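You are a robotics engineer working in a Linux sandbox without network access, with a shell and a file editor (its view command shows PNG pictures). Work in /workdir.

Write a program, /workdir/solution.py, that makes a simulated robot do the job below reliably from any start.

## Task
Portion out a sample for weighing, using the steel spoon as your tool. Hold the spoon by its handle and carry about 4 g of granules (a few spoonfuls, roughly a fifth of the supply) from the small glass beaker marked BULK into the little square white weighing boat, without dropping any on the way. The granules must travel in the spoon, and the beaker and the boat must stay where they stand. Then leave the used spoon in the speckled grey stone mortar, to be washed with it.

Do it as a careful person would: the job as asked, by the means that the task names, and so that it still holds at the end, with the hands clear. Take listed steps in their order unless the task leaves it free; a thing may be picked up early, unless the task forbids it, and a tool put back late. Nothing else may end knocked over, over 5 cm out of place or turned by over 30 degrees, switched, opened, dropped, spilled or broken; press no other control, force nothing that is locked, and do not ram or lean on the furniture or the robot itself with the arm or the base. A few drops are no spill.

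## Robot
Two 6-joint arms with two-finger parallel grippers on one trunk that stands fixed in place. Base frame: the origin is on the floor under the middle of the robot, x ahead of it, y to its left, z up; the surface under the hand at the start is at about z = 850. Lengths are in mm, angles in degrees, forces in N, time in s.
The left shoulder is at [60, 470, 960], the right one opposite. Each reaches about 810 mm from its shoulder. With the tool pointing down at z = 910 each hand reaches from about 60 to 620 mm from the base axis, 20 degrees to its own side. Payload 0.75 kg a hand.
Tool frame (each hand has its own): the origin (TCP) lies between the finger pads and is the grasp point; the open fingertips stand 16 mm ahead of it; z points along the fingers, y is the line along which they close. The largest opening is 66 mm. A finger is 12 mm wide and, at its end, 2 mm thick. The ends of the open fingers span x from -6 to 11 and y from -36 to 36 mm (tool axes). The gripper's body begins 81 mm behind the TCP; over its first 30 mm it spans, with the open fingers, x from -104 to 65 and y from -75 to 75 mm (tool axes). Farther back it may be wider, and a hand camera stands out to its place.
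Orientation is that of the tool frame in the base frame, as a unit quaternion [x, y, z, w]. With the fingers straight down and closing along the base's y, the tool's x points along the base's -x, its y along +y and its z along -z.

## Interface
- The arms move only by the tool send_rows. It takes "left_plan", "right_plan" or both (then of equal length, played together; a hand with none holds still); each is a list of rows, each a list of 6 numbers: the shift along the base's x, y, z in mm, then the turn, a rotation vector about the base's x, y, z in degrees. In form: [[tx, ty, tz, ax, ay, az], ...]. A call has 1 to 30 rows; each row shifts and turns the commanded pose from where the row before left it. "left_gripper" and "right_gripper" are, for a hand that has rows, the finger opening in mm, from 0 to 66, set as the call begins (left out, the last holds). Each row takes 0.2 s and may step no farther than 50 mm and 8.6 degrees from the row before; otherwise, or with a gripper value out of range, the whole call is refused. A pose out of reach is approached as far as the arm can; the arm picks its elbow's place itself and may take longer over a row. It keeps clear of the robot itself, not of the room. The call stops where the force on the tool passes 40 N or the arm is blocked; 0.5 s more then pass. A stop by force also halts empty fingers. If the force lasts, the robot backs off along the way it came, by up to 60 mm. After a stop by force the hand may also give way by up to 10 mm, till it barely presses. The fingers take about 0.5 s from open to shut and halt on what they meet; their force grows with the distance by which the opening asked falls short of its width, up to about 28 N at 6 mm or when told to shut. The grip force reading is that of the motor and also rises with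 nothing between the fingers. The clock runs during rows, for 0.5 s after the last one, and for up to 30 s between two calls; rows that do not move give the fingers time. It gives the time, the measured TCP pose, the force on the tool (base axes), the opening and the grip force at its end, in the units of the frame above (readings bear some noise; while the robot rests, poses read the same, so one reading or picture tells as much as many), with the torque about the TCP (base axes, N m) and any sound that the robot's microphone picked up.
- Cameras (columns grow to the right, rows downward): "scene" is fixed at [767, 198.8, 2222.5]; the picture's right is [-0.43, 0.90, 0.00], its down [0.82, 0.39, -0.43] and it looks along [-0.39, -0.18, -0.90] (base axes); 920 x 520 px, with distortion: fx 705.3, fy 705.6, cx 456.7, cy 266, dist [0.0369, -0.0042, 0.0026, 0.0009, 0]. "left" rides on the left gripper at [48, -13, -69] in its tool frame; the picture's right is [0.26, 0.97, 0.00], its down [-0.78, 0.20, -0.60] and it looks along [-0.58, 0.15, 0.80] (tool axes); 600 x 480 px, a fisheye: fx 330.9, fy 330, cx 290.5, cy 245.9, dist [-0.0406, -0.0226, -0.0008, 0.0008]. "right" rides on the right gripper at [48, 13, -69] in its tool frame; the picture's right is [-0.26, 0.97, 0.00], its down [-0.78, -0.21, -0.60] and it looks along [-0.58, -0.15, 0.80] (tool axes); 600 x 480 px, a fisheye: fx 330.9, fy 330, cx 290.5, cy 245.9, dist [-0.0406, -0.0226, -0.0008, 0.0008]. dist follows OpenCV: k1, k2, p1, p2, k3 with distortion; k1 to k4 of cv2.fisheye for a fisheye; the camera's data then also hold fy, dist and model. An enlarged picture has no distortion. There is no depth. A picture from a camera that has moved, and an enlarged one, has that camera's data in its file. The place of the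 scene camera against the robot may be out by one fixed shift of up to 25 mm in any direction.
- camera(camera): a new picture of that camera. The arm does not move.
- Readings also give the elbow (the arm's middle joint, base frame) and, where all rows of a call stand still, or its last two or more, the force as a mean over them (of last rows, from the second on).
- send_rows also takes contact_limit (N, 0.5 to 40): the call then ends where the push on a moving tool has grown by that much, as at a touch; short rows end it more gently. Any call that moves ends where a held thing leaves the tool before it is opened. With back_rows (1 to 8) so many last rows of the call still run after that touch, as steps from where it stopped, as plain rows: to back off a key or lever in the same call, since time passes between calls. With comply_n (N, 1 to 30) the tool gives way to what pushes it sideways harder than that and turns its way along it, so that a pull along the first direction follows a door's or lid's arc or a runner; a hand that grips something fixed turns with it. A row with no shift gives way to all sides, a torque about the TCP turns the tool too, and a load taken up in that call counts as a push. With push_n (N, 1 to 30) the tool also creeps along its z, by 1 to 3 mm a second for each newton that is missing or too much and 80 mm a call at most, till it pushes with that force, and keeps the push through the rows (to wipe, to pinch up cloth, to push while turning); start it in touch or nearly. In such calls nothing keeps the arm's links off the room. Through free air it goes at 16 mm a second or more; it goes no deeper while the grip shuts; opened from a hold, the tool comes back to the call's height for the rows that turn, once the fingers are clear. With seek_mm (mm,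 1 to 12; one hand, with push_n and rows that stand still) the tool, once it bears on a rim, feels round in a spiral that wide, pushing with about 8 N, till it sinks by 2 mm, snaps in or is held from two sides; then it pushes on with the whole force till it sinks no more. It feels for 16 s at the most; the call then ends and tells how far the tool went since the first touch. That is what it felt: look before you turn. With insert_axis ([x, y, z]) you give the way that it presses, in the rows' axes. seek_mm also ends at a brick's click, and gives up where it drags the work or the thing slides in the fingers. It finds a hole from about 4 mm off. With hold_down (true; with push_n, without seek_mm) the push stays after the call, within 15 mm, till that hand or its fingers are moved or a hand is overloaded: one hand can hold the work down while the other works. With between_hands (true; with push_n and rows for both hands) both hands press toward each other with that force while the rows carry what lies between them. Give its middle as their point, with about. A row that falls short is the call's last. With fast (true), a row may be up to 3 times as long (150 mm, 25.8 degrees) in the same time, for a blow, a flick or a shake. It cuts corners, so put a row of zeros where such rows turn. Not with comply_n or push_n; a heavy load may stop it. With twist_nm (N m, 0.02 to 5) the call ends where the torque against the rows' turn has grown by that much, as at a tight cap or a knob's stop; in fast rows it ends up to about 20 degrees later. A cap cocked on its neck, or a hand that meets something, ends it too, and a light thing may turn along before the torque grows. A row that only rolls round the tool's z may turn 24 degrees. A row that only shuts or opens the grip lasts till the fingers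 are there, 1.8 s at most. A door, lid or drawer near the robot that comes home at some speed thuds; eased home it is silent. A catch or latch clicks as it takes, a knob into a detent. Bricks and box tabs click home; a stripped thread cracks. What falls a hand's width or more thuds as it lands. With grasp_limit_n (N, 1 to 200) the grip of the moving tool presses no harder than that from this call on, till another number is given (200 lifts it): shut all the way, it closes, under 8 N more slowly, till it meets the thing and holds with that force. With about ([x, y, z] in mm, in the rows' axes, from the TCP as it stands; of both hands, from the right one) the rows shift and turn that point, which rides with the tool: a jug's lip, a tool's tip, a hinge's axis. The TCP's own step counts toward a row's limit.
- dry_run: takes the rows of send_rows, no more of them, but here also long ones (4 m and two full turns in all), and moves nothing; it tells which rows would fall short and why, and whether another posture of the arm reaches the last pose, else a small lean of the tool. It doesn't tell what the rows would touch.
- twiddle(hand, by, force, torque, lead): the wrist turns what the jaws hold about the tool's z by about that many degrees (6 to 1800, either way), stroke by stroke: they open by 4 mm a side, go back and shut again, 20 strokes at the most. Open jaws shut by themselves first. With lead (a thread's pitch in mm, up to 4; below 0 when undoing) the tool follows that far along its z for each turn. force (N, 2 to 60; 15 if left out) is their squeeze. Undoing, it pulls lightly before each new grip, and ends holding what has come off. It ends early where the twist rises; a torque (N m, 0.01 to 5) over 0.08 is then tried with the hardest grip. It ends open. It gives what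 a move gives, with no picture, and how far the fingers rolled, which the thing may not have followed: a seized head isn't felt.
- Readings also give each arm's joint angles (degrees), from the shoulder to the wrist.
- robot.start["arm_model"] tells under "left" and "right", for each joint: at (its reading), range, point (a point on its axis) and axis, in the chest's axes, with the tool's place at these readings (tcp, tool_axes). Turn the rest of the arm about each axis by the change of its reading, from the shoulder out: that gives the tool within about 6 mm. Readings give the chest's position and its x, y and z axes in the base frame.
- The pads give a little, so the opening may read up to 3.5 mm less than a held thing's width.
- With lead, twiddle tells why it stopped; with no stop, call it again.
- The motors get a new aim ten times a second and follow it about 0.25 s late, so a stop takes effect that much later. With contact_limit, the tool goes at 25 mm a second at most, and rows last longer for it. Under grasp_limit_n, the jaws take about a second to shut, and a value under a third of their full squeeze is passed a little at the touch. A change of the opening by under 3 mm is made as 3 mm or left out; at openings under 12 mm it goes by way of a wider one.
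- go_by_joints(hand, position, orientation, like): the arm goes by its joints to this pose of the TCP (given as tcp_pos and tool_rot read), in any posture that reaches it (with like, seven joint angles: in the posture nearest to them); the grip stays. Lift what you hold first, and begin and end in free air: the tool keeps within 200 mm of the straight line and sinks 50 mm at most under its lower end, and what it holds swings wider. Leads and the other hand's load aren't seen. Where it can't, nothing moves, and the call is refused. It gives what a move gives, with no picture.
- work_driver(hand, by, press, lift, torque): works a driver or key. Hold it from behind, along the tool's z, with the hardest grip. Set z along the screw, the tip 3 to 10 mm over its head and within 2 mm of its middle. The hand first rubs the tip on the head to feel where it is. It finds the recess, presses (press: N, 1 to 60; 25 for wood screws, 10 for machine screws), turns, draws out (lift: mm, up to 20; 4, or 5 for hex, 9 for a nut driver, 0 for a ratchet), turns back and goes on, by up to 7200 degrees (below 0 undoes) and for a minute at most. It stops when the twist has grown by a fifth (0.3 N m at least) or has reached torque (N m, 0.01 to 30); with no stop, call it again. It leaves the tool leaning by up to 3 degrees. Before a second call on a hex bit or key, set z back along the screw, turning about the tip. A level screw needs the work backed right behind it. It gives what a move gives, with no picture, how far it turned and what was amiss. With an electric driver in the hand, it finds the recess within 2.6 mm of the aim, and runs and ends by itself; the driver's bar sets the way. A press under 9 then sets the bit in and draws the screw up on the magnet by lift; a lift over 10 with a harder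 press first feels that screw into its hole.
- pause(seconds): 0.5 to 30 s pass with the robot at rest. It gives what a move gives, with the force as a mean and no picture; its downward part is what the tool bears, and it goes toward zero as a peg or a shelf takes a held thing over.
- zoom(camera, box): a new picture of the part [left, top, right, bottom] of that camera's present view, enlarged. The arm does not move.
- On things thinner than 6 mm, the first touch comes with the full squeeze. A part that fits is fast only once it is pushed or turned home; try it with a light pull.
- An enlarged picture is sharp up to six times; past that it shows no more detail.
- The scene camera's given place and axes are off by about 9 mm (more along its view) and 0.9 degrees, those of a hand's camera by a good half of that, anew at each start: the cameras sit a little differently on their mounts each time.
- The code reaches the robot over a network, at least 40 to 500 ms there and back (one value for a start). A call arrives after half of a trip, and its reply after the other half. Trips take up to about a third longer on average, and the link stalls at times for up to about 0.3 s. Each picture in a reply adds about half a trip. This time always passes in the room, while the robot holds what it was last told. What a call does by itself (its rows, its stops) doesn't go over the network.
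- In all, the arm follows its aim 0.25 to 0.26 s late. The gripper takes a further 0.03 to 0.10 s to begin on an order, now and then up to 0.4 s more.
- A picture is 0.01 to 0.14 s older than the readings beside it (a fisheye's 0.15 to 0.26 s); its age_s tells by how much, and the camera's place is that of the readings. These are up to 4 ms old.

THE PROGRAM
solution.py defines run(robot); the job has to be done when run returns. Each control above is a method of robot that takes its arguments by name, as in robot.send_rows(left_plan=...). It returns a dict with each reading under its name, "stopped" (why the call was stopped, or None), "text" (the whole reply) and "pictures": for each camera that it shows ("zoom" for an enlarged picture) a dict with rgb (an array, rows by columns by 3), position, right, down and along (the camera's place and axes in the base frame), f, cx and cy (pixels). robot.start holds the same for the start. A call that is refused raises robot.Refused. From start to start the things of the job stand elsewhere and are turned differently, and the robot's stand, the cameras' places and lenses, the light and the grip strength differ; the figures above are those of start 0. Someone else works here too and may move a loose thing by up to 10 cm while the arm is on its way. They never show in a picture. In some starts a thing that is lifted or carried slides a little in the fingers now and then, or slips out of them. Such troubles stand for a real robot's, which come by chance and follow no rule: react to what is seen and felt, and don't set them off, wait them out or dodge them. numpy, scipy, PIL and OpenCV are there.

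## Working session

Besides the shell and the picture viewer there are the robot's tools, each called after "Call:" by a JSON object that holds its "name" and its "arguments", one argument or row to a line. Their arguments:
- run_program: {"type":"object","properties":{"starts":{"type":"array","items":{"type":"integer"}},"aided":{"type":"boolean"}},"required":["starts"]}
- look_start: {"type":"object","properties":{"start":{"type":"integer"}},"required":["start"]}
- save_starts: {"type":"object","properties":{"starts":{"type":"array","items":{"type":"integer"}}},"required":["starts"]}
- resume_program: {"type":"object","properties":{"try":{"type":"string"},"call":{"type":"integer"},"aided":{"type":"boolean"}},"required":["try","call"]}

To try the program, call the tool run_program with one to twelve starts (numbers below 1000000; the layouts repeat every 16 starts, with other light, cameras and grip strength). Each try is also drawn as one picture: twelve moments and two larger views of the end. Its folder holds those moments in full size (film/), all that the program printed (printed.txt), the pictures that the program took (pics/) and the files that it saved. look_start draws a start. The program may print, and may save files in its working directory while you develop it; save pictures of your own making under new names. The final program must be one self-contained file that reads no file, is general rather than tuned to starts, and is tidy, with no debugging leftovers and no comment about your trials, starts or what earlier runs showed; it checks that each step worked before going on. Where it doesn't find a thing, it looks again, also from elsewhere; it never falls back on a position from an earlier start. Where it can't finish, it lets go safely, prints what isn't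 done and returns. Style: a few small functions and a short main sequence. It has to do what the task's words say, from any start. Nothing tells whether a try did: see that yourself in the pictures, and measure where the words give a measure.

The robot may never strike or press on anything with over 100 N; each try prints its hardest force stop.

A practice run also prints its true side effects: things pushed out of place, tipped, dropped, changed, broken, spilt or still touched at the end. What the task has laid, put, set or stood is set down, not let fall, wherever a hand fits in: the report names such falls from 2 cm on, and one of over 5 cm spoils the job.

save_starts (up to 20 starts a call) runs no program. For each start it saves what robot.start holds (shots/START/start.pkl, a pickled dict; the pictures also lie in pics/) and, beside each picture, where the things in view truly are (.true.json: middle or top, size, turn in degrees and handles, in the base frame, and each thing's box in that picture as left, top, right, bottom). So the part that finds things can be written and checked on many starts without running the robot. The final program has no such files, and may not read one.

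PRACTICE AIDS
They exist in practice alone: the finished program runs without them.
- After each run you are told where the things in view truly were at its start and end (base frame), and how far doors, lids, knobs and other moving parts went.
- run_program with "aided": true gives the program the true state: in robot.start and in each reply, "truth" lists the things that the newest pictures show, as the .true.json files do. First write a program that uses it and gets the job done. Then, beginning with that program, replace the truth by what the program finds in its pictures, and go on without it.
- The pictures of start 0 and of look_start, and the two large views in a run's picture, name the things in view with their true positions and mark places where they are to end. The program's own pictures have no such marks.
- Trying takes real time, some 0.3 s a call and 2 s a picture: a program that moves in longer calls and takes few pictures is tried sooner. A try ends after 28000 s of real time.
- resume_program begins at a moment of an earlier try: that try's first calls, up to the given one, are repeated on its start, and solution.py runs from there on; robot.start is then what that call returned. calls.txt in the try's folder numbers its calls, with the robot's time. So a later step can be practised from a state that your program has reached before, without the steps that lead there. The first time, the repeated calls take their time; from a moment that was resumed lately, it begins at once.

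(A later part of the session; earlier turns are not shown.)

Call:
{"name": "run_program", "arguments": {
  "starts": [108,109,110,111,112,113,114,115,123,121]
}}

```text
start 108: the program ran to its end; ended at 322 s after 151 calls; force stops 0; side effects: none; picture: runs/029_start108/film.png
truly, at the start (base frame, mm): sampling spoon middle [381.0, -347.0, 857.0], turned 167.0 degrees; beaker middle [331.0, -251.0, 886.0], turned -83.0 degrees; weighing boat middle [379.0, -38.0, 858.0], turned -69.0 degrees; mortar middle [410.0, 92.0, 895.0], turned 1.0 degrees; granulate jar cap middle [548.0, -500.0, 927.0], turned -96.0 degrees; blister pouch middle [579.0, 520.0, 854.0], turned -96.0 degrees; granulate jar middle [548.0, -500.0, 891.0], turned -96.0 degrees; bench towel middle [371.0, 698.0, 851.0], its own corners [[250.0, 849.0, 852.0], [259.0, 551.0, 852.0], [482.0, 552.0, 851.0], [474.0, 848.0, 851.0]], 100% lying open; blister pouch middle [579.0, 630.0, 854.0], turned -91.0 degrees; test sieve middle [667.0, -400.0, 867.0], turned -90.0 degrees; test sieve middle [667.0, -270.0, 867.0], turned -90.0 degrees; blister pouch middle [579.0, 740.0, 854.0], turned -86.0 degrees
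truly, at the end (base frame, mm): sampling spoon middle [423.0, 68.0, 922.0], turned 103.0 degrees; beaker middle [329.0, -247.0, 886.0], turned -81.0 degrees; weighing boat middle [379.0, -38.0, 858.0], turned -69.0 degrees; mortar middle [410.0, 92.0, 895.0], turned 1.0 degrees; bench towel middle [371.0, 698.0, 851.0], its own corners [[250.0, 849.0, 852.0], [259.0, 551.0, 852.0], [482.0, 552.0, 851.0], [474.0, 848.0, 851.0]], 100% lying open; granulate jar cap middle [548.0, -500.0, 927.0], turned -96.0 degrees; blister pouch middle [579.0, 520.0, 854.0], turned -96.0 degrees; blister pouch middle [579.0, 630.0, 854.0], turned -91.0 degrees; granulate jar middle [548.0, -500.0, 891.0], turned -96.0 degrees; release card middle [518.0, -720.0, 851.0], turned -86.0 degrees; blister pouch middle [579.0, 740.0, 854.0], turned -86.0 degrees
truly, parts that move: prep bench fourth drawer slides from 0 (shut) to 380 (open) mm: 0 at the start, 0 to 0 on the way, 0 at the end; prep bench third top drawer slides from 0 (shut) to 380 (open) mm: 0 at the start, 0 to 0 on the way, 0 at the end; prep bench fifth drawer slides from 0 (shut) to 380 (open) mm: 0 at the start, 0 to 0 on the way, 0 at the end
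the boat holds about 0.0 g
the boat holds about 2.2 g
the boat holds about 3.5 g
the boat holds about 4.3 g

start 109: the program ran to its end; ended at 366 s after 189 calls; force stops 0; side effects: none; picture: runs/029_start109/film.png
truly, at the start (base frame, mm): sampling spoon middle [314.0, -372.0, 857.0], turned -3.0 degrees; beaker middle [385.0, -235.0, 886.0], turned -160.0 degrees; weighing boat middle [348.0, -4.0, 858.0], turned -105.0 degrees; mortar middle [320.0, 231.0, 895.0], turned -139.0 degrees
truly, at the end (base frame, mm): sampling spoon middle [339.0, 206.0, 924.0], turned 125.0 degrees; beaker middle [383.0, -229.0, 886.0], turned -162.0 degrees; weighing boat middle [348.0, -4.0, 858.0], turned -105.0 degrees; mortar middle [320.0, 231.0, 895.0], turned -139.0 degrees; bench towel middle [371.0, 698.0, 851.0], its own corners [[250.0, 849.0, 852.0], [258.0, 551.0, 852.0], [482.0, 552.0, 851.0], [473.0, 849.0, 851.0]], 100% lying open; granulate jar cap middle [548.0, -500.0, 927.0], turned -96.0 degrees; blister pouch middle [578.0, 520.0, 854.0], turned -96.0 degrees; granulate jar middle [548.0, -500.0, 891.0], turned -96.0 degrees; release card middle [518.0, -720.0, 851.0], turned -86.0 degrees
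the boat holds about 0.0 g
the boat holds about 1.6 g
the boat holds about 2.7 g
the boat holds about 3.9 g

start 110: the program ran to its end; ended at 400 s after 228 calls; force stops 0; side effects: none; picture: runs/029_start110/film.png
truly, at the start (base frame, mm): sampling spoon middle [391.0, -313.0, 857.0], turned 135.0 degrees; beaker middle [251.0, -85.0, 886.0], turned 162.0 degrees; weighing boat middle [361.0, -31.0, 858.0], turned 33.0 degrees; mortar middle [275.0, 129.0, 895.0], turned 74.0 degrees; granulate jar cap middle [498.0, -450.0, 927.0], turned -96.0 degrees; granulate jar middle [498.0, -450.0, 891.0], turned -96.0 degrees; funnel middle [648.0, 80.0, 912.0], turned -90.0 degrees; prep bench fourth drawer middle [394.0, -210.0, 692.0], slid to 0.0 (shut 0.0, open 380.0); test sieve middle [648.0, -220.0, 867.0], turned -90.0 degrees
truly, at the end (base frame, mm): sampling spoon middle [270.0, 146.0, 919.0], turned -66.0 degrees; beaker middle [251.0, -79.0, 886.0], turned 156.0 degrees; weighing boat middle [361.0, -33.0, 858.0], turned 33.0 degrees; mortar middle [275.0, 129.0, 895.0], turned 74.0 degrees; bench towel middle [321.0, 748.0, 851.0], its own corners [[200.0, 899.0, 852.0], [208.0, 601.0, 852.0], [432.0, 602.0, 851.0], [423.0, 899.0, 851.0]], 100% lying open; granulate jar cap middle [498.0, -450.0, 927.0], turned -96.0 degrees; blister pouch middle [528.0, 570.0, 854.0], turned -96.0 degrees; blister pouch middle [528.0, 680.0, 854.0], turned -91.0 degrees; release card middle [468.0, -670.0, 851.0], turned -86.0 degrees; granulate jar middle [498.0, -450.0, 891.0], turned -96.0 degrees; blister pouch middle [528.0, 790.0, 854.0], turned -86.0 degrees
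truly, parts that move: prep bench fourth drawer slides from 0 (shut) to 380 (open) mm: 0 at the start, 0 to 0 on the way, 0 at the end; prep bench third top drawer slides from 0 (shut) to 380 (open) mm: 0 at the start, 0 to 0 on the way, 0 at the end; prep bench fifth drawer slides from 0 (shut) to 380 (open) mm: 0 at the start, 0 to 0 on the way, 0 at the end
the boat holds about 0.0 g
the boat holds about 1.5 g
the boat holds about 2.4 g
the boat holds about 3.1 g
the boat holds about 4.0 g

start 111: the program ran to its end; ended at 1007 s after 420 calls; force stops 3, the hardest at 40 N; side effects: none; picture: runs/029_start111/film.png
truly, at the start (base frame, mm): sampling spoon middle [351.0, -250.0, 857.0], turned -100.0 degrees; beaker middle [365.0, -127.0, 886.0], turned 75.0 degrees; weighing boat middle [481.0, 36.0, 858.0], turned 80.0 degrees; mortar middle [374.0, 175.0, 895.0], turned 99.0 degrees
truly, at the end (base frame, mm): sampling spoon middle [468.0, -161.0, 857.0], turned 121.0 degrees; beaker middle [355.0, -129.0, 886.0], turned 57.0 degrees; weighing boat middle [481.0, 36.0, 858.0], turned 80.0 degrees; mortar middle [374.0, 175.0, 895.0], turned 99.0 degrees; bench towel middle [421.0, 748.0, 851.0], its own corners [[300.0, 899.0, 852.0], [309.0, 601.0, 852.0], [532.0, 602.0, 851.0], [524.0, 898.0, 851.0]], 100% lying open; granulate jar cap middle [598.0, -450.0, 927.0], turned -96.0 degrees; blister pouch middle [629.0, 570.0, 854.0], turned -96.0 degrees; release card middle [568.0, -670.0, 851.0], turned -86.0 degrees; granulate jar middle [598.0, -450.0, 891.0], turned -96.0 degrees
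truly, parts that move: prep bench fourth drawer slides from 0 (shut) to 380 (open) mm: 0 at the start, 0 to 0 on the way, 0 at the end; prep bench third top drawer slides from 0 (shut) to 380 (open) mm: 0 at the start, 0 to 0 on the way, 0 at the end; prep bench fifth drawer slides from 0 (shut) to 380 (open) mm: 0 at the start, 0 to 0 on the way, 0 at the end
the boat holds about 0.0 g
the boat holds about 1.2 g
the boat holds about 2.1 g
portion: stopped in row 3 (right hand): the force on the tool passed its limit at 40 N (the readings are from after the stop); the commanded pose is now the measured one
the boat holds about 2.1 g
the boat holds about 2.4 g
the boat holds about 2.6 g
the boat holds about 2.9 g
the boat holds about 3.1 g
the boat holds about 3.3 g
the boat holds about 3.2 g
the boat holds about 4.2 g
stow: stopped in row 4 (right hand): the force on the tool passed its limit at 40 N (the readings are from after the stop); the commanded pose is now the measured one
stow: stopped in row 8 (right hand): the force on the tool passed its limit at 40 N (the readings are from after the stop); the commanded pose is now the measured one
stow: the arm fell short of its goal
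Not done: the spoon is not in the mortar.

start 112: the program ran to its end; ended at 374 s after 193 calls; force stops 0; side effects: none; picture: runs/029_start112/film.png
truly, at the start (base frame, mm): sampling spoon middle [358.0, -390.0, 857.0], turned 176.0 degrees; beaker middle [429.0, -215.0, 886.0], turned -27.0 degrees; weighing boat middle [374.0, -35.0, 858.0], turned 178.0 degrees; mortar middle [368.0, 181.0, 895.0], turned -114.0 degrees; bench towel middle [371.0, 698.0, 851.0], its own corners [[250.0, 849.0, 852.0], [259.0, 551.0, 852.0], [482.0, 552.0, 851.0], [474.0, 848.0, 851.0]], 100% lying open; granulate jar cap middle [548.0, -500.0, 927.0], turned -96.0 degrees; blister pouch middle [579.0, 520.0, 854.0], turned -96.0 degrees; granulate jar middle [548.0, -500.0, 891.0], turned -96.0 degrees; blister pouch middle [579.0, 630.0, 854.0], turned -91.0 degrees
truly, at the end (base frame, mm): sampling spoon middle [390.0, 166.0, 922.0], turned 141.0 degrees; beaker middle [425.0, -213.0, 886.0], turned -28.0 degrees; weighing boat middle [374.0, -35.0, 858.0], turned 178.0 degrees; mortar middle [368.0, 181.0, 895.0], turned -114.0 degrees; bench towel middle [371.0, 698.0, 851.0], its own corners [[250.0, 849.0, 852.0], [259.0, 551.0, 852.0], [482.0, 552.0, 851.0], [474.0, 848.0, 851.0]], 100% lying open; granulate jar cap middle [548.0, -500.0, 927.0], turned -96.0 degrees; blister pouch middle [579.0, 520.0, 854.0], turned -96.0 degrees; blister pouch middle [579.0, 630.0, 854.0], turned -91.0 degrees; granulate jar middle [548.0, -500.0, 891.0], turned -96.0 degrees; release card middle [518.0, -720.0, 851.0], turned -86.0 degrees; blister pouch middle [579.0, 740.0, 854.0], turned -86.0 degrees
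truly, parts that move: prep bench fourth drawer slides from 0 (shut) to 380 (open) mm: 0 at the start, 0 to 0 on the way, 0 at the end; prep bench third top drawer slides from 0 (shut) to 380 (open) mm: 0 at the start, 0 to 0 on the way, 0 at the end; prep bench fifth drawer slides from 0 (shut) to 380 (open) mm: 0 at the start, 0 to 0 on the way, 0 at the end
the boat holds about 0.0 g
the boat holds about 1.5 g
the boat holds about 2.4 g
the boat holds about 3.2 g
the boat holds about 4.0 g

start 113: the program ran to its end; ended at 357 s after 192 calls; force stops 0; side effects: none; picture: runs/029_start113/film.png
truly, at the start (base frame, mm): sampling spoon middle [345.0, -227.0, 857.0], turned -76.0 degrees; beaker middle [406.0, -67.0, 886.0], turned -26.0 degrees; weighing boat middle [291.0, 24.0, 858.0], turned -179.0 degrees; mortar middle [310.0, 231.0, 895.0], turned -164.0 degrees; granulate jar cap middle [548.0, -400.0, 927.0], turned -96.0 degrees; granulate jar middle [548.0, -400.0, 891.0], turned -96.0 degrees
truly, at the end (base frame, mm): sampling spoon middle [327.0, 205.0, 924.0], turned 117.0 degrees; beaker middle [405.0, -66.0, 886.0], turned -26.0 degrees; weighing boat middle [291.0, 24.0, 858.0], turned -179.0 degrees; mortar middle [310.0, 231.0, 895.0], turned -164.0 degrees; bench towel middle [371.0, 798.0, 851.0], its own corners [[250.0, 949.0, 852.0], [259.0, 651.0, 852.0], [482.0, 652.0, 851.0], [474.0, 948.0, 851.0]], 100% lying open; granulate jar cap middle [548.0, -400.0, 927.0], turned -96.0 degrees; blister pouch middle [579.0, 620.0, 854.0], turned -96.0 degrees; release card middle [518.0, -620.0, 851.0], turned -86.0 degrees; granulate jar middle [548.0, -400.0, 891.0], turned -96.0 degrees; blister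 pouch middle [579.0, 730.0, 854.0], turned -91.0 degrees
truly, parts that move: prep bench fourth drawer slides from 0 (shut) to 380 (open) mm: 0 at the start, 0 to 0 on the way, 0 at the end; prep bench third top drawer slides from 0 (shut) to 380 (open) mm: 0 at the start, 0 to 0 on the way, 0 at the end; prep bench fifth drawer slides from 0 (shut) to 380 (open) mm: 0 at the start, 0 to 0 on the way, 0 at the end
the boat holds about 0.0 g
the boat holds about 2.4 g
the boat holds about 3.8 g
the boat holds about 4.0 g

start 114: the program ran to its end; ended at 465 s after 198 calls; force stops 0; side effects: none; picture: runs/029_start114/film.png
truly, at the start (base frame, mm): sampling spoon middle [407.0, -250.0, 857.0], turned -123.0 degrees; beaker middle [244.0, -156.0, 886.0], turned -32.0 degrees; weighing boat middle [387.0, -2.0, 858.0], turned 160.0 degrees; mortar middle [267.0, 246.0, 895.0], turned -171.0 degrees; granulate jar cap middle [498.0, -450.0, 927.0], turned -96.0 degrees; granulate jar middle [498.0, -450.0, 891.0], turned -96.0 degrees
truly, at the end (base frame, mm): sampling spoon middle [290.0, 223.0, 925.0], turned 130.0 degrees; beaker middle [243.0, -151.0, 886.0], turned -32.0 degrees; weighing boat middle [387.0, -2.0, 858.0], turned 160.0 degrees; mortar middle [267.0, 246.0, 895.0], turned -171.0 degrees; granulate jar cap middle [498.0, -450.0, 927.0], turned -96.0 degrees; bench towel middle [321.0, 748.0, 851.0], its own corners [[200.0, 899.0, 852.0], [208.0, 601.0, 852.0], [432.0, 602.0, 851.0], [423.0, 899.0, 851.0]], 100% lying open; granulate jar middle [498.0, -450.0, 891.0], turned -96.0 degrees; release card middle [468.0, -670.0, 851.0], turned -86.0 degrees; blister pouch middle [528.0, 680.0, 854.0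], turned -91.0 degrees; blister pouch middle [528.0, 790.0, 854.0], turned -86.0 degrees
truly, parts that move: prep bench fourth drawer slides from 0 (shut) to 380 (open) mm: 0 at the start, 0 to 0 on the way, 0 at the end; prep bench third top drawer slides from 0 (shut) to 380 (open) mm: 0 at the start, 0 to 0 on the way, 0 at the end
the boat holds about 0.0 g
the boat holds about 1.9 g
the boat holds about 2.9 g
the boat holds about 3.5 g
the boat holds about 4.1 g

start 115: the program ran to its end; ended at 427 s after 207 calls; force stops 0; side effects: none; picture: runs/029_start115/film.png
truly, at the start (base frame, mm): sampling spoon middle [282.0, -270.0, 857.0], turned 113.0 degrees; beaker middle [294.0, -87.0, 886.0], turned -141.0 degrees; weighing boat middle [404.0, 27.0, 858.0], turned -18.0 degrees; mortar middle [413.0, 256.0, 895.0], turned -80.0 degrees; granulate jar cap middle [548.0, -350.0, 927.0], turned -96.0 degrees; granulate jar middle [548.0, -350.0, 891.0], turned -96.0 degrees
truly, at the end (base frame, mm): sampling spoon middle [381.0, 233.0, 929.0], turned 38.0 degrees; beaker middle [289.0, -77.0, 886.0], turned -141.0 degrees; weighing boat middle [404.0, 27.0, 858.0], turned -18.0 degrees; mortar middle [413.0, 256.0, 895.0], turned -80.0 degrees; marker pen middle [418.0, -770.0, 859.0], turned -60.0 degrees; release card middle [518.0, -570.0, 851.0], turned -86.0 degrees; blister pouch middle [579.0, 670.0, 854.0], turned -96.0 degrees; bench towel middle [371.0, 848.0, 851.0], its own corners [[250.0, 999.0, 852.0], [259.0, 701.0, 852.0], [482.0, 702.0, 851.0], [474.0, 998.0, 851.0]], 100% lying open; granulate jar cap middle [548.0, -350.0, 927.0], turned -96.0 degrees; granulate jar middle [548.0, -350.0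, 891.0], turned -96.0 degrees
truly, parts that move: prep bench fourth drawer slides from 0 (shut) to 380 (open) mm: 0 at the start, 0 to 0 on the way, 0 at the end
the boat holds about 0.0 g
the boat holds about 1.0 g
the boat holds about 2.3 g
the boat holds about 3.3 g
the boat holds about 4.4 g

start 123: the program ran to its end; ended at 355 s after 155 calls; force stops 0; side effects: none; picture: runs/029_start123/film.png
truly, at the start (base frame, mm): sampling spoon middle [365.0, -379.0, 857.0], turned -18.0 degrees; beaker middle [358.0, -254.0, 886.0], turned 171.0 degrees; weighing boat middle [333.0, -99.0, 858.0], turned -135.0 degrees; mortar middle [464.0, 145.0, 895.0], turned -178.0 degrees; blister pouch middle [628.0, 520.0, 854.0], turned -96.0 degrees; bench towel middle [421.0, 698.0, 851.0], its own corners [[300.0, 849.0, 852.0], [308.0, 551.0, 852.0], [532.0, 552.0, 851.0], [523.0, 849.0, 851.0]], 100% lying open; blister pouch middle [628.0, 630.0, 854.0], turned -91.0 degrees; granulate jar cap middle [598.0, -500.0, 927.0], turned -96.0 degrees; granulate jar middle [598.0, -500.0, 891.0], turned -96.0 degrees
truly, at the end (base frame, mm): sampling spoon middle [473.0, 107.0, 928.0], turned 96.0 degrees; beaker middle [357.0, -251.0, 886.0], turned 170.0 degrees; weighing boat middle [333.0, -99.0, 858.0], turned -135.0 degrees; mortar middle [464.0, 145.0, 895.0], turned -178.0 degrees; bench towel middle [421.0, 698.0, 851.0], its own corners [[300.0, 849.0, 852.0], [308.0, 551.0, 852.0], [532.0, 552.0, 851.0], [523.0, 849.0, 851.0]], 100% lying open; granulate jar cap middle [598.0, -500.0, 927.0], turned -96.0 degrees; blister pouch middle [628.0, 520.0, 854.0], turned -96.0 degrees; blister pouch middle [628.0, 630.0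, 854.0], turned -91.0 degrees; granulate jar middle [598.0, -500.0, 891.0], turned -96.0 degrees
truly, parts that move: prep bench fourth drawer slides from 0 (shut) to 380 (open) mm: 0 at the start, 0 to 0 on the way, 0 at the end
the boat holds about 0.0 g
the boat holds about 1.9 g
the boat holds about 2.9 g
the boat holds about 3.9 g

start 121: the program ran to its end; ended at 615 s after 321 calls; force stops 0; side effects: none; picture: runs/029_start121/film.png
truly, at the start (base frame, mm): sampling spoon middle [476.0, -339.0, 857.0], turned 146.0 degrees; beaker middle [440.0, -68.0, 886.0], turned -62.0 degrees; weighing boat middle [284.0, -41.0, 858.0], turned 152.0 degrees; mortar middle [325.0, 215.0, 895.0], turned -122.0 degrees; granulate jar cap middle [548.0, -450.0, 927.0], turned -96.0 degrees; granulate jar middle [548.0, -450.0, 891.0], turned -96.0 degrees
truly, at the end (base frame, mm): sampling spoon middle [337.0, 178.0, 929.0], turned 105.0 degrees; beaker middle [439.0, -71.0, 886.0], turned -73.0 degrees; weighing boat middle [284.0, -41.0, 858.0], turned 152.0 degrees; mortar middle [325.0, 215.0, 895.0], turned -122.0 degrees; bench towel middle [371.0, 748.0, 851.0], its own corners [[250.0, 899.0, 852.0], [258.0, 601.0, 852.0], [482.0, 602.0, 851.0], [473.0, 899.0, 851.0]], 100% lying open; granulate jar cap middle [548.0, -450.0, 927.0], turned -96.0 degrees; blister pouch middle [578.0, 570.0, 854.0], turned -96.0 degrees; granulate jar middle [548.0, -450.0, 891.0], turned -96.0 degrees; release card middle [518.0, -670.0, 851.0], turned -86.0 degrees; blister pouch middle [578.0, 680.0, 854.0], turned -91.0 degrees; blister pouch middle [578.0, 790.0, 854.0], turned -86.0 degrees; marker pen middle [418.0, -870.0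, 859.0], turned -60.0 degrees
truly, parts that move: prep bench fourth drawer slides from 0 (shut) to 380 (open) mm: 0 at the start, 0 to 0 on the way, 0 at the end; prep bench third top drawer slides from 0 (shut) to 380 (open) mm: 0 at the start, 0 to 0 on the way, 0 at the end
the boat holds about 0.0 g
the boat holds about 1.3 g
the boat holds about 1.8 g
the boat holds about 2.2 g
the boat holds about 2.5 g
the boat holds about 3.2 g
the boat holds about 3.5 g
the boat holds about 3.9 g
```

```bash
cd /workdir; python rep.py 029 | cut -c1-330; grep -E "calib|grams|pushed|misses|plan|STOP|mortar|touch|shut" runs/029_start111/say.txt | cut -c1-130; grep -E "calib|grams|pushed|misses|plan" runs/029_start121/say.txt | cut -c1-130
```

```text
029_start108 g ['2.24', '3.49', '4.28'] push ['1.9', '1.7', '1.4'] over 108.0 takes 1 minshare 0.63 chg ['1306'] stops 0 strays 0 51:0.63[-0.4 -0.1 -0.3  0.2 -0.7  4.1]
029_start109 g ['1.64', '2.65', '3.85'] push ['2.6', '1.9', '0.5'] over 108.0 takes 2 minshare 0.65 chg ['1045'] stops 0 strays 0
029_start110 g ['1.5', '2.35', '3.14', '4.05'] push ['3.1', '2.2', '-1.0', '0.4'] over 107.0 takes 2 minshare 0.62 chg ['1276'] stops 0 strays 0
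029_start111 g ['1.24', '2.09', '2.05', '2.4', '2.57', '2.91', '3.13', '3.29', '3.23', '4.17'] push ['3.6', '1.1', '1.0', '-1.3', '-0.7', '-0.5', '2.9', '-1.1', '-1.1'] over 104.0 takes 2 minshare 0.58 chg [] stops 3 strays 0
029_start112 g ['1.47', '2.35', '3.16', '4.01'] push ['1.8', '1.2', '1.6', '0.2'] over 108.0 takes 1 minshare 0.59 chg ['1625'] stops 0 strays 0
029_start113 g ['2.45', '3.8', '3.96'] push ['1.2', '0.8', '-0.1'] over 108.0 takes 2 minshare 0.58 chg ['1748'] stops 0 strays 0
029_start114 g ['1.89', '2.93', '3.47', '4.13'] push ['1.8', '1.8', '1.1', '1.1'] over 107.0 takes 1 minshare 0.64 chg ['1101'] stops 0 strays 0
029_start115 g ['0.99', '2.29', '3.34', '4.4'] push ['1.6', '2.9', '2.7', '3.3'] over 106.0 takes 1 minshare 0.61 chg ['1403'] stops 0 strays 0
029_start121 g ['1.31', '1.84', '2.24', '2.51', '3.23', '3.53', '3.86'] push ['-1.0', '0.8', '-0.5', '2.5', '-2.0', '0.6', '-1.3'] over 107.0 takes 2 minshare 0.7 chg ['1088'] stops 0 strays 0
029_start123 g ['1.86', '2.9', '3.89'] push ['1.5', '0.6', '1.0'] over 108.0 takes 1 minshare 0.63 chg ['1225'] stops 0 strays 0
22 calibration 18 [ 0.   0.   0.3 -1.8  1.4 -2.4] [-3.1  0.1 -3. ] [ 361.6 -130.8  921.2] [479.3  31.9 864.7] 0.4
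30 grams 0.0 [0. 0. 0.] reach 22.5
49 touch -3 [ 0.4  0.2 -1. ] None [ 1.8 -0.4 12.9]
50 shut (90, 0) 6.1 [ 0.1 -0.4 -0.9] 
59 touch -2 [-0.3  0.4 -0.6] None [ 1.3  1.5 11.4]
73 touch -2 [-0.3 -0.6 -0.7] None [-16.3  -9.1   7.3]
74 shut (54, 0) 6.1 [-0.4 -0.2 -0.3] 
77 plan (110, 0) (100, 0, 70, -90) [15.8 15.8 16. ] 50 49
90 misses [0.2 0.1 0.2] [-1.5 -0.3  0. ] [ 1.   0.2 -0.8] [0.2 0.5 0.1] [ 0.4  0.6 -1.6]
93 pushed 3.6
109 grams 1.24 [-6.9  1.5  0. ] reach 21.3
110 plan (110, 0) (100, 0, 70, -90) [15.9 15.8 16.1] 49 44
123 misses [ 1.6 -0.7  2.1] [-1.9 -0.4 -0.6] [-0.8  0.5 -0.2] [ 0.2 -0.7  0.3] [ 0.3 -0.2 -0.3]
126 pushed 1.1
142 grams 2.09 [-4.4 -1.8  0. ] reach 21.4
143 plan (110, 0) (100, 0, 70, -90) [15.9 15.9 16.1] 49 45
144 STOP stopped in row 3 (right hand): the force on the tool passed its limit at 40 N (the readings are from after the stop); the
152 grams 2.05 [-4.9 -1.9  0. ] reach 22.5
153 plan (110, 0) (100, 0, 80, -90) [16.  16.  16.3] 51 52
168 misses [1.5 3.3 0.3] [-0.9  1.2  0.6] [-0.5  1.8 -0.2] [-1.7  0.9 -0.9] [-1.3  4.4 -3.2]
171 pushed 1.0
187 grams 2.4 [-4.6 -0.2  0. ] reach 22.7
188 plan (110, 0) (100, 0, 80, -90) [16.  15.9 16.2] 52 53
203 misses [2.8 2.1 0.2] [0.4 1.7 2. ] [0.5 0.5 1.1] [-0.9  0.3  0.5] [-2.   2.4 -5.2]
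206 pushed -1.3
222 grams 2.57 [-5.3  0.7  0. ] reach 23.3
223 plan (110, 0) (100, 0, 80, -90) [16.  15.9 16.2] 52 54
236 misses [ 2.6  1.9 -0.5] [0.5 1.3 1.7] [-0.3  0.9  0.7] [-0.5  0.5 -0.1] [-2.9  2.1 -4.5]
239 pushed -0.7
255 grams 2.91 [-4.8  1.1  0. ] reach 23.9
256 plan (110, 0) (100, 0, 80, -90) [16.  15.9 16.2] 52 46
268 misses [ 2.8  3.5 -1. ] [-0.8  1.8  0.8] [-1.1  0.9  0.4] [-0.4  1.   0.1] [-2.7  2.8 -4.9]
271 pushed -0.5
287 grams 3.13 [-5.   0.8  0. ] reach 24.0
288 plan (100, 0) (100, 0, 80, -90) [15.8 16.  16.2] 51 55
303 misses [ 1.9  1.7 -0.9] [1.  1.5 2.5] [-0.1  0.8  0.9] [-1.1  1.3 -0.2] [-3.2  2.9 -3.8]
306 pushed 2.9
322 grams 3.29 [-4.5  1.   0. ] reach 22.8
323 plan (100, 0) (100, 0, 80, -90) [15.8 15.9 16.2] 50 56
338 misses [ 0.8  3.  -1.2] [1.3 2.4 2. ] [0.3 1.2 0.6] [-0.9  1.4 -0.6] [-3.3  2.9 -3.6]
341 pushed -1.1
357 grams 3.23 [-4.3  0.9  0. ] reach 23.4
358 plan (100, 0) (100, 0, 80, -90) [15.8 16.  16.2] 50 56
371 misses [ 1.   3.9 -1.7] [1.4 1.6 1.8] [ 0.3  1.7 -0.1] [-1.1  1.3 -0.6] [-3.   2.3 -5.6]
374 pushed -1.1
390 grams 4.17 [-5.1  1.2  0. ] reach 24.0
392 STOP stopped in row 4 (right hand): the force on the tool passed its limit at 40 N (the readings are from after the stop); the
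397 mortar [-1.6 -0.7  0.3] 0.98 None
397 mortar way 257 (140, 56, -60, 24) [80.6 22.6  3.5]
400 STOP stopped in row 8 (right hand): the force on the tool passed its limit at 40 N (the readings are from after the stop); the
415 touch -1 [ 0.8 -0.1  0.7] None [11.1  2.3  7.3]
22 calibration 17 [ 0.  -0.  -0.  -1.5 -0.1 -0.6] [-7.9 -0.9  3.3] [442.1 -72.4 923.2] [286.  -44.7 866.7] 0.6
29 grams 0.0 [0. 0. 0.] reach 22.5
78 plan (150, -40) (110, 0, 80, -90) [ 9.8 16.3 17. ] 17 64
90 misses [-0.1  0.2  0.4] [-1.6 -1.   1.3] [ 0.6 -0.4  0.6] [ 0.9 -0.1 -1.2] [-0.2 -0.3  0.5]
93 pushed -1.0
108 grams 1.31 [-6.6  0.9  0. ] reach 23.1
109 plan (150, -40) (110, 0, 80, -90) [ 8.8 16.4 17. ] 20 64
121 misses [-0.5 -1.4  1.8] [-1.6 -0.3  1.7] [0.5 1.1 0.5] [-0.8  0.5 -1.4] [0.8 0.1 0.6]
124 pushed 0.8
139 grams 1.84 [-3.7  1.7  0. ] reach 23.5
140 plan (150, -40) (110, 0, 80, -90) [11.2 16.3 17. ] 17 63
154 misses [ 0.6 -0.1 -3. ] [-2.9 -0.4 -0.3] [-0.9  0.   2. ] [0.5 0.7 1.2] [-1.1  0.1 -1.1]
157 pushed -0.5
172 grams 2.24 [-2.4  1.   0. ] reach 24.0
173 plan (150, -40) (110, 0, 80, -90) [12.  16.3 17. ] 17 63
187 misses [0.6 1.6 0.8] [-1.8 -0.8  3.9] [-1.5 -1.   1.9] [ 1.3  0.6 -0.3] [ 0.2 -0.3 -1.2]
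190 pushed 2.5
205 grams 2.51 [-1.9  0.8  0. ] reach 22.8
206 plan (150, -40) (110, 0, 80, -90) [13.1 16.3 17. ] 13 59
220 misses [ 0.1 -0.2  0.3] [-2.7 -1.4  1.8] [-0.6 -0.1  0. ] [-0.1 -0.6 -2.2] [ 1.   0.3 -2.2]
223 pushed -2.0
238 grams 3.23 [-1.3  0.9  0. ] reach 23.4
239 plan (130, 0) (110, 0, 80, -90) [15.2 16.2 16.4] 16 55
253 misses [-0.3  1.7 -3.7] [-0.6  0.5  2.3] [ 0.2  0.5 -0.5] [ 0.5  0.4 -0.7] [ 0.8  0.5 -1. ]
256 pushed 0.6
271 grams 3.53 [-2.6  0.   0. ] reach 24.0
272 plan (150, -40) (110, 0, 80, -90) [12.  16.3 17. ] 17 63
285 misses [ 1.  -0.7 -0.4] [-0.7  0.6  0.3] [-0.8  0.7 -1.3] [ 0.6 -0.7 -0.8] [ 1.6  2.3 -3.2]
288 pushed -1.3
303 grams 3.86 [-2.8  0.6  0. ] reach 24.0
```

```bash
cd /workdir && ls && wc -l src/* && cat src/a_geom.py src/b_arm.py
```

```text
build.py
cal.pkl
cal2.pkl
dev.py
devdump.py
devend.py
devhead.py
devscoop.py
ed.py
exp1.py
exp10.py
exp11.py
exp12.py
exp13.py
exp14.py
exp2.py
exp3.py
exp4.py
exp5.py
exp6.py
exp7.py
exp8.py
exp9.py
lib0.py
lib1.py
mont.py
pics
rep.py
runs
shots
show.py
show2.py
solution.py
src
start0
t.py
t10.py
t11.py
t2.py
t3.py
t4.py
t5.py
t6.py
t7.py
t8.py
t9.py
tools.py
v
vis0.py
   71 src/a_geom.py
  158 src/b_arm.py
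  132 src/c_vision.py
  120 src/d_fit.py
  183 src/e_bench.py
  140 src/f_spoon.py
  131 src/g_portion.py
   59 src/h_heap.py
   67 src/i_mortar.py
   77 src/j_main.py
 1138 total
from itertools import chain, product

import cv2
import numpy as np
from scipy.ndimage import gaussian_filter, gaussian_filter1d
from scipy.optimize import least_squares
from scipy.spatial import cKDTree
from scipy.spatial.transform import Rotation

TABLE = 850.0
UP = np.array([0.0, 0.0, 1.0])
BEAKER_HEIGHT, BEAKER_RIM = 72.5, 26.9
BOAT_HEIGHT, BOAT_HALF = 16.0, 30.4
MORTAR_HEIGHT, MORTAR_RADIUS = 90.0, 64.7

# The spoon in its own frame: origin at the tip, x from the handle to the tip, z up when it lies flat.
SPOON_X = np.array([-140, -138.7, -136.8, -133.8, -126, -116, -106, -96, -87, -77, -67, -57, -50, -47, -44.3,
                    -40.3, -35.4, -30.5, -24.6, -17.7, -12.8, -7.9, -3.9, -1, 0])
SPOON_HALF = np.array([0, 2.7, 4.1, 4.7, 4.6, 4.2, 3.8, 3.3, 2.9, 2.4, 2.1, 2.1, 2.5, 3.7, 7.2,
                       10.5, 12.8, 14, 14.4, 13.7, 12.3, 9.8, 6.9, 3, 0])
SPOON_EDGE = np.array([-7.1, -7.2, -7.3, -7.5, -8, -7.4, -5.5, -3.7, -2.1, -0.3, 1.5, 3, 2.9, 2.2, 1.3,
                       0.5, 0, 0, 0, 0, 0, 0, 0, 0, 0])
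SPOON_DEPTH = 9.3


class Trouble(Exception):
    """A step did not work."""


def turn(vector):
    return Rotation.from_rotvec(vector, degrees=True).as_matrix()


def turn_of(matrix):
    return Rotation.from_matrix(matrix).as_rotvec(degrees=True)


def rx(a):
    c, s = np.cos(np.radians(a)), np.sin(np.radians(a))
    return np.array([[1, 0, 0], [0, c, -s], [0, s, c]])


def ry(a):
    c, s = np.cos(np.radians(a)), np.sin(np.radians(a))
    return np.array([[c, 0, s], [0, 1, 0], [-s, 0, c]])


def rz(a):
    c, s = np.cos(np.radians(a)), np.sin(np.radians(a))
    return np.array([[c, -s, 0], [s, c, 0], [0, 0, 1]])


def pose(position, axes=np.eye(3)):
    matrix = np.eye(4)
    matrix[:3, :3], matrix[:3, 3] = axes, position
    return matrix


def apply(frame, points):
    return np.asarray(points, float) @ frame[:3, :3].T + frame[:3, 3]


def nudge(step):
    return pose(step[:3], turn(step[3:]))


def azimuth(vector):
    return np.degrees(np.arctan2(vector[1], vector[0]))


inv, norm = np.linalg.inv, np.linalg.norm


SHOULDER = np.array([60.0, -470.0, 960.0])
UPPER_ARM, FOREARM, HAND = np.array([59.55, 0, 300]), 300.0, 199.7
JOINT_LOW, JOINT_HIGH = np.array([-60, -60, 28, -165, 12, -168]), np.array([120, 66, 160, 165, 121, 168])
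SAG = np.array([0, 0.16, 0.12, 0.5, 0.3, 0])               # degrees a joint gives for each N m of gravity
FRICTION = np.array([0.15, 0.5, 0.42, 0.2, 0.25, 0.15])    # degrees a joint trails its command
DRAG = np.array([0, 0.08, 0, 0, 0, 0])                     # and so many more for each N m


def forward(q):
    upper = rz(q[0]) @ ry(q[1])
    fore = upper @ ry(q[2])
    axes = fore @ rz(q[3]) @ ry(q[4]) @ rz(q[5])
    return pose(SHOULDER + upper @ UPPER_ARM + fore[:, 2] * FOREARM + axes[:, 2] * HAND, axes)


def inverse(tool, least_bend=0):
    """The right arm's joint angles for a tool pose; stretched toward it where it is out of reach."""
    wrist = tool[:3, 3] - tool[:3, 2] * HAND - SHOULDER
    upper, crook = norm(UPPER_ARM), np.degrees(np.arctan2(UPPER_ARM[0], UPPER_ARM[2]))
    bend = np.arccos(np.clip((wrist @ wrist - upper**2 - FOREARM**2) / (2 * upper * FOREARM), -1, 1))
    bend = max(bend, np.radians(least_bend))
    lean = np.arctan2(norm(wrist[:2]), wrist[2]) - np.arctan2(FOREARM * np.sin(bend), upper + FOREARM * np.cos(bend))
    m = (rz(azimuth(wrist)) @ ry(np.degrees(lean + bend))).T @ tool[:3, :3]
    return np.array([azimuth(wrist), np.degrees(lean) - crook, np.degrees(bend) + crook, azimuth(m[:, 2]),
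                     np.degrees(np.arccos(np.clip(m[2, 2], -1, 1))), azimuth([-m[2, 0], m[2, 1]])])


def gravity_torque(q):
    upper = rz(q[0]) @ ry(q[1])
    fore = upper @ ry(q[2])
    roll = fore @ rz(q[3])
    hand = 72 * (roll @ ry(q[4]))[:, 2]
    lower = hand + 1.35 * FOREARM * fore[:, 2]
    levers = [hand, lower + 2.2 * upper @ UPPER_ARM, lower, hand, hand, hand]
    axes = [UP, upper[:, 1], upper[:, 1], fore[:, 2], roll[:, 1], UP]
    return 9.81e-3 * np.einsum('ij,ij->i', np.cross(UP, levers), axes)


def pointing(heading, pitch):
    """Tool axes with the fingers pitch degrees below level and the camera's side toward heading."""
    return rz(heading) @ ry(pitch + 90) @ rz(180)


def between(start, end, mm, degrees):
    """Even steps from one pose to another, the first left out."""
    shift, twist = end[:3, 3] - start[:3, 3], turn_of(end[:3, :3] @ start[:3, :3].T)
    count = int(max(norm(shift) / mm, norm(twist) / degrees)) + 1
    return [pose(start[:3, 3] + shift * k, turn(twist * k) @ start[:3, :3]) for k in np.arange(1, count + 1) / count]


def by_joints(start, end, degrees=5):
    return list(np.linspace(start, end, int(np.abs(end - start).max() / degrees) + 2)[1:])


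class Arm:
    """The right arm, with its joints' zero errors, sag and friction made up for."""

    def __init__(self, robot):
        self.robot, self.zero, self.heading = robot, np.zeros(6), np.zeros(6)
        self.trim, self.friction, self.hold = np.zeros(6), FRICTION.copy(), None
        self.read(robot.start)
        self.command, self.goal = self.reading, self.q
        self.camera = View(robot.start['pictures']['right'])
        self.given_mount = self.mount = inv(self.reading) @ self.camera.given

    def read(self, reply):
        self.reading = pose(reply['right_tcp_pos'], Rotation.from_quat(reply['right_tool_rot']).as_matrix())
        self.opening, self.stopped = reply['right_opening'], reply.get('stopped')
        self.force = np.array(reply['right_ft_force'])  # DEV

    @property
    def q(self):
        return inverse(self.reading) + self.zero

    @property
    def tool(self):
        return forward(self.q)

    def reset(self, hand, tool):
        """Sends a hand to a known commanded pose."""
        try:
            self.read(self.robot.go_by_joints(hand=hand, position=tool[:3, 3].tolist(),
                                              orientation=Rotation.from_matrix(tool[:3, :3]).as_quat().tolist()))
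        except self.robot.Refused as refusal:
            raise Trouble(str(refusal))
        if hand == 'right':
            self.command, self.goal = tool, self.q

    def aim_for(self, q):
        load = gravity_torque(q)
        return forward(q - self.zero - SAG * load + self.trim + (self.friction + DRAG * np.abs(load)) * self.heading)

    def play(self, path, rest=0, grip=None, touching=False):
        """Moves through a list of joint angles. Returns how far the tool rests from the last of them."""
        rows, here = [], self.q
        for q in path:
            moving = np.abs(q - here) > 0.06
            self.heading, here = np.where(moving, np.sign(q - here), self.heading), np.where(moving, q, here)
            for step in between(self.command, self.aim_for(q), 49, 8.5):
                rows.append([*(step - self.command)[:3, 3], *turn_of(step[:3, :3] @ self.command[:3, :3].T)])
                self.command = step
        rows = np.array(rows + [[0] * 6] * rest, float).tolist()
        for first in range(0, len(rows), 30):
            fingers = {} if grip is None else {'right_gripper': grip}
            reply = self.robot.send_rows(right_plan=rows[first:first + 30], **fingers)
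            self.read(reply)
            if self.stopped:
                say('STOP', self.stopped)  # DEV
                self.command, self.goal = self.reading, self.q
                if touching:
                    return self.tool[:3, 3] - forward(path[-1])[:3, 3]
                raise Trouble(self.stopped)
        self.goal = path[-1]
        miss = self.tool[:3, 3] - forward(self.goal)[:3, 3]
        if LOG is not None: LOG.append(dict(q=self.q, goal=self.goal, c=inverse(self.command) + self.zero, h=self.heading, touching=touching, miss=miss))  # DEV
        if norm(miss) > 20:
            self.command, self.goal = self.aim_for(self.q), self.q
            raise Trouble('the arm fell short of its goal')
        if not touching:
            error = np.clip(self.q - self.goal, -1, 1)
            self.trim -= 0.3 * error
            self.friction = np.clip(self.friction - 0.2 * error * self.heading, 0, 2 * FRICTION)
        return miss

    def line(self, tools, mm=20, degrees=6, **options):
        """Moves the tool in straight lines through the poses."""
        steps = [forward(self.goal)]
        for tool in tools:
            steps += between(steps[-1], tool, mm, degrees)
        return self.play([inverse(step) for step in steps[1:]], **options)

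    def settle(self, tool, within=1.0):
        """Moves straight to a pose and corrects till the tool rests there."""
        for _ in range(4):
            if norm(self.line([tool])) < within:
                break

    def grip(self, opening, rows=3):
        """Sets the fingers with the arm at rest and bearing on nothing."""
        for _ in range(3):
            self.heading = np.zeros(6)
            self.play([self.q], rest=rows, grip=opening, touching=True)
            if not self.stopped:
                break

    def look(self, at=None, half=None):
        """A picture from the hand's camera: the whole of it, or enlarged on what lies within half of a point."""
        if at is None:
            view = View(self.robot.camera(camera='right')['pictures']['right'])
        else:
            self.camera.frame = self.tool @ self.mount
            view = enlarged(self.robot, 'right', self.camera, at, half)
        view.angles, view.opening = inverse(view.given @ inv(self.given_mount)), self.opening
        view.tool = forward(view.angles + self.zero)
        view.frame = view.tool @ self.mount
        return view
```

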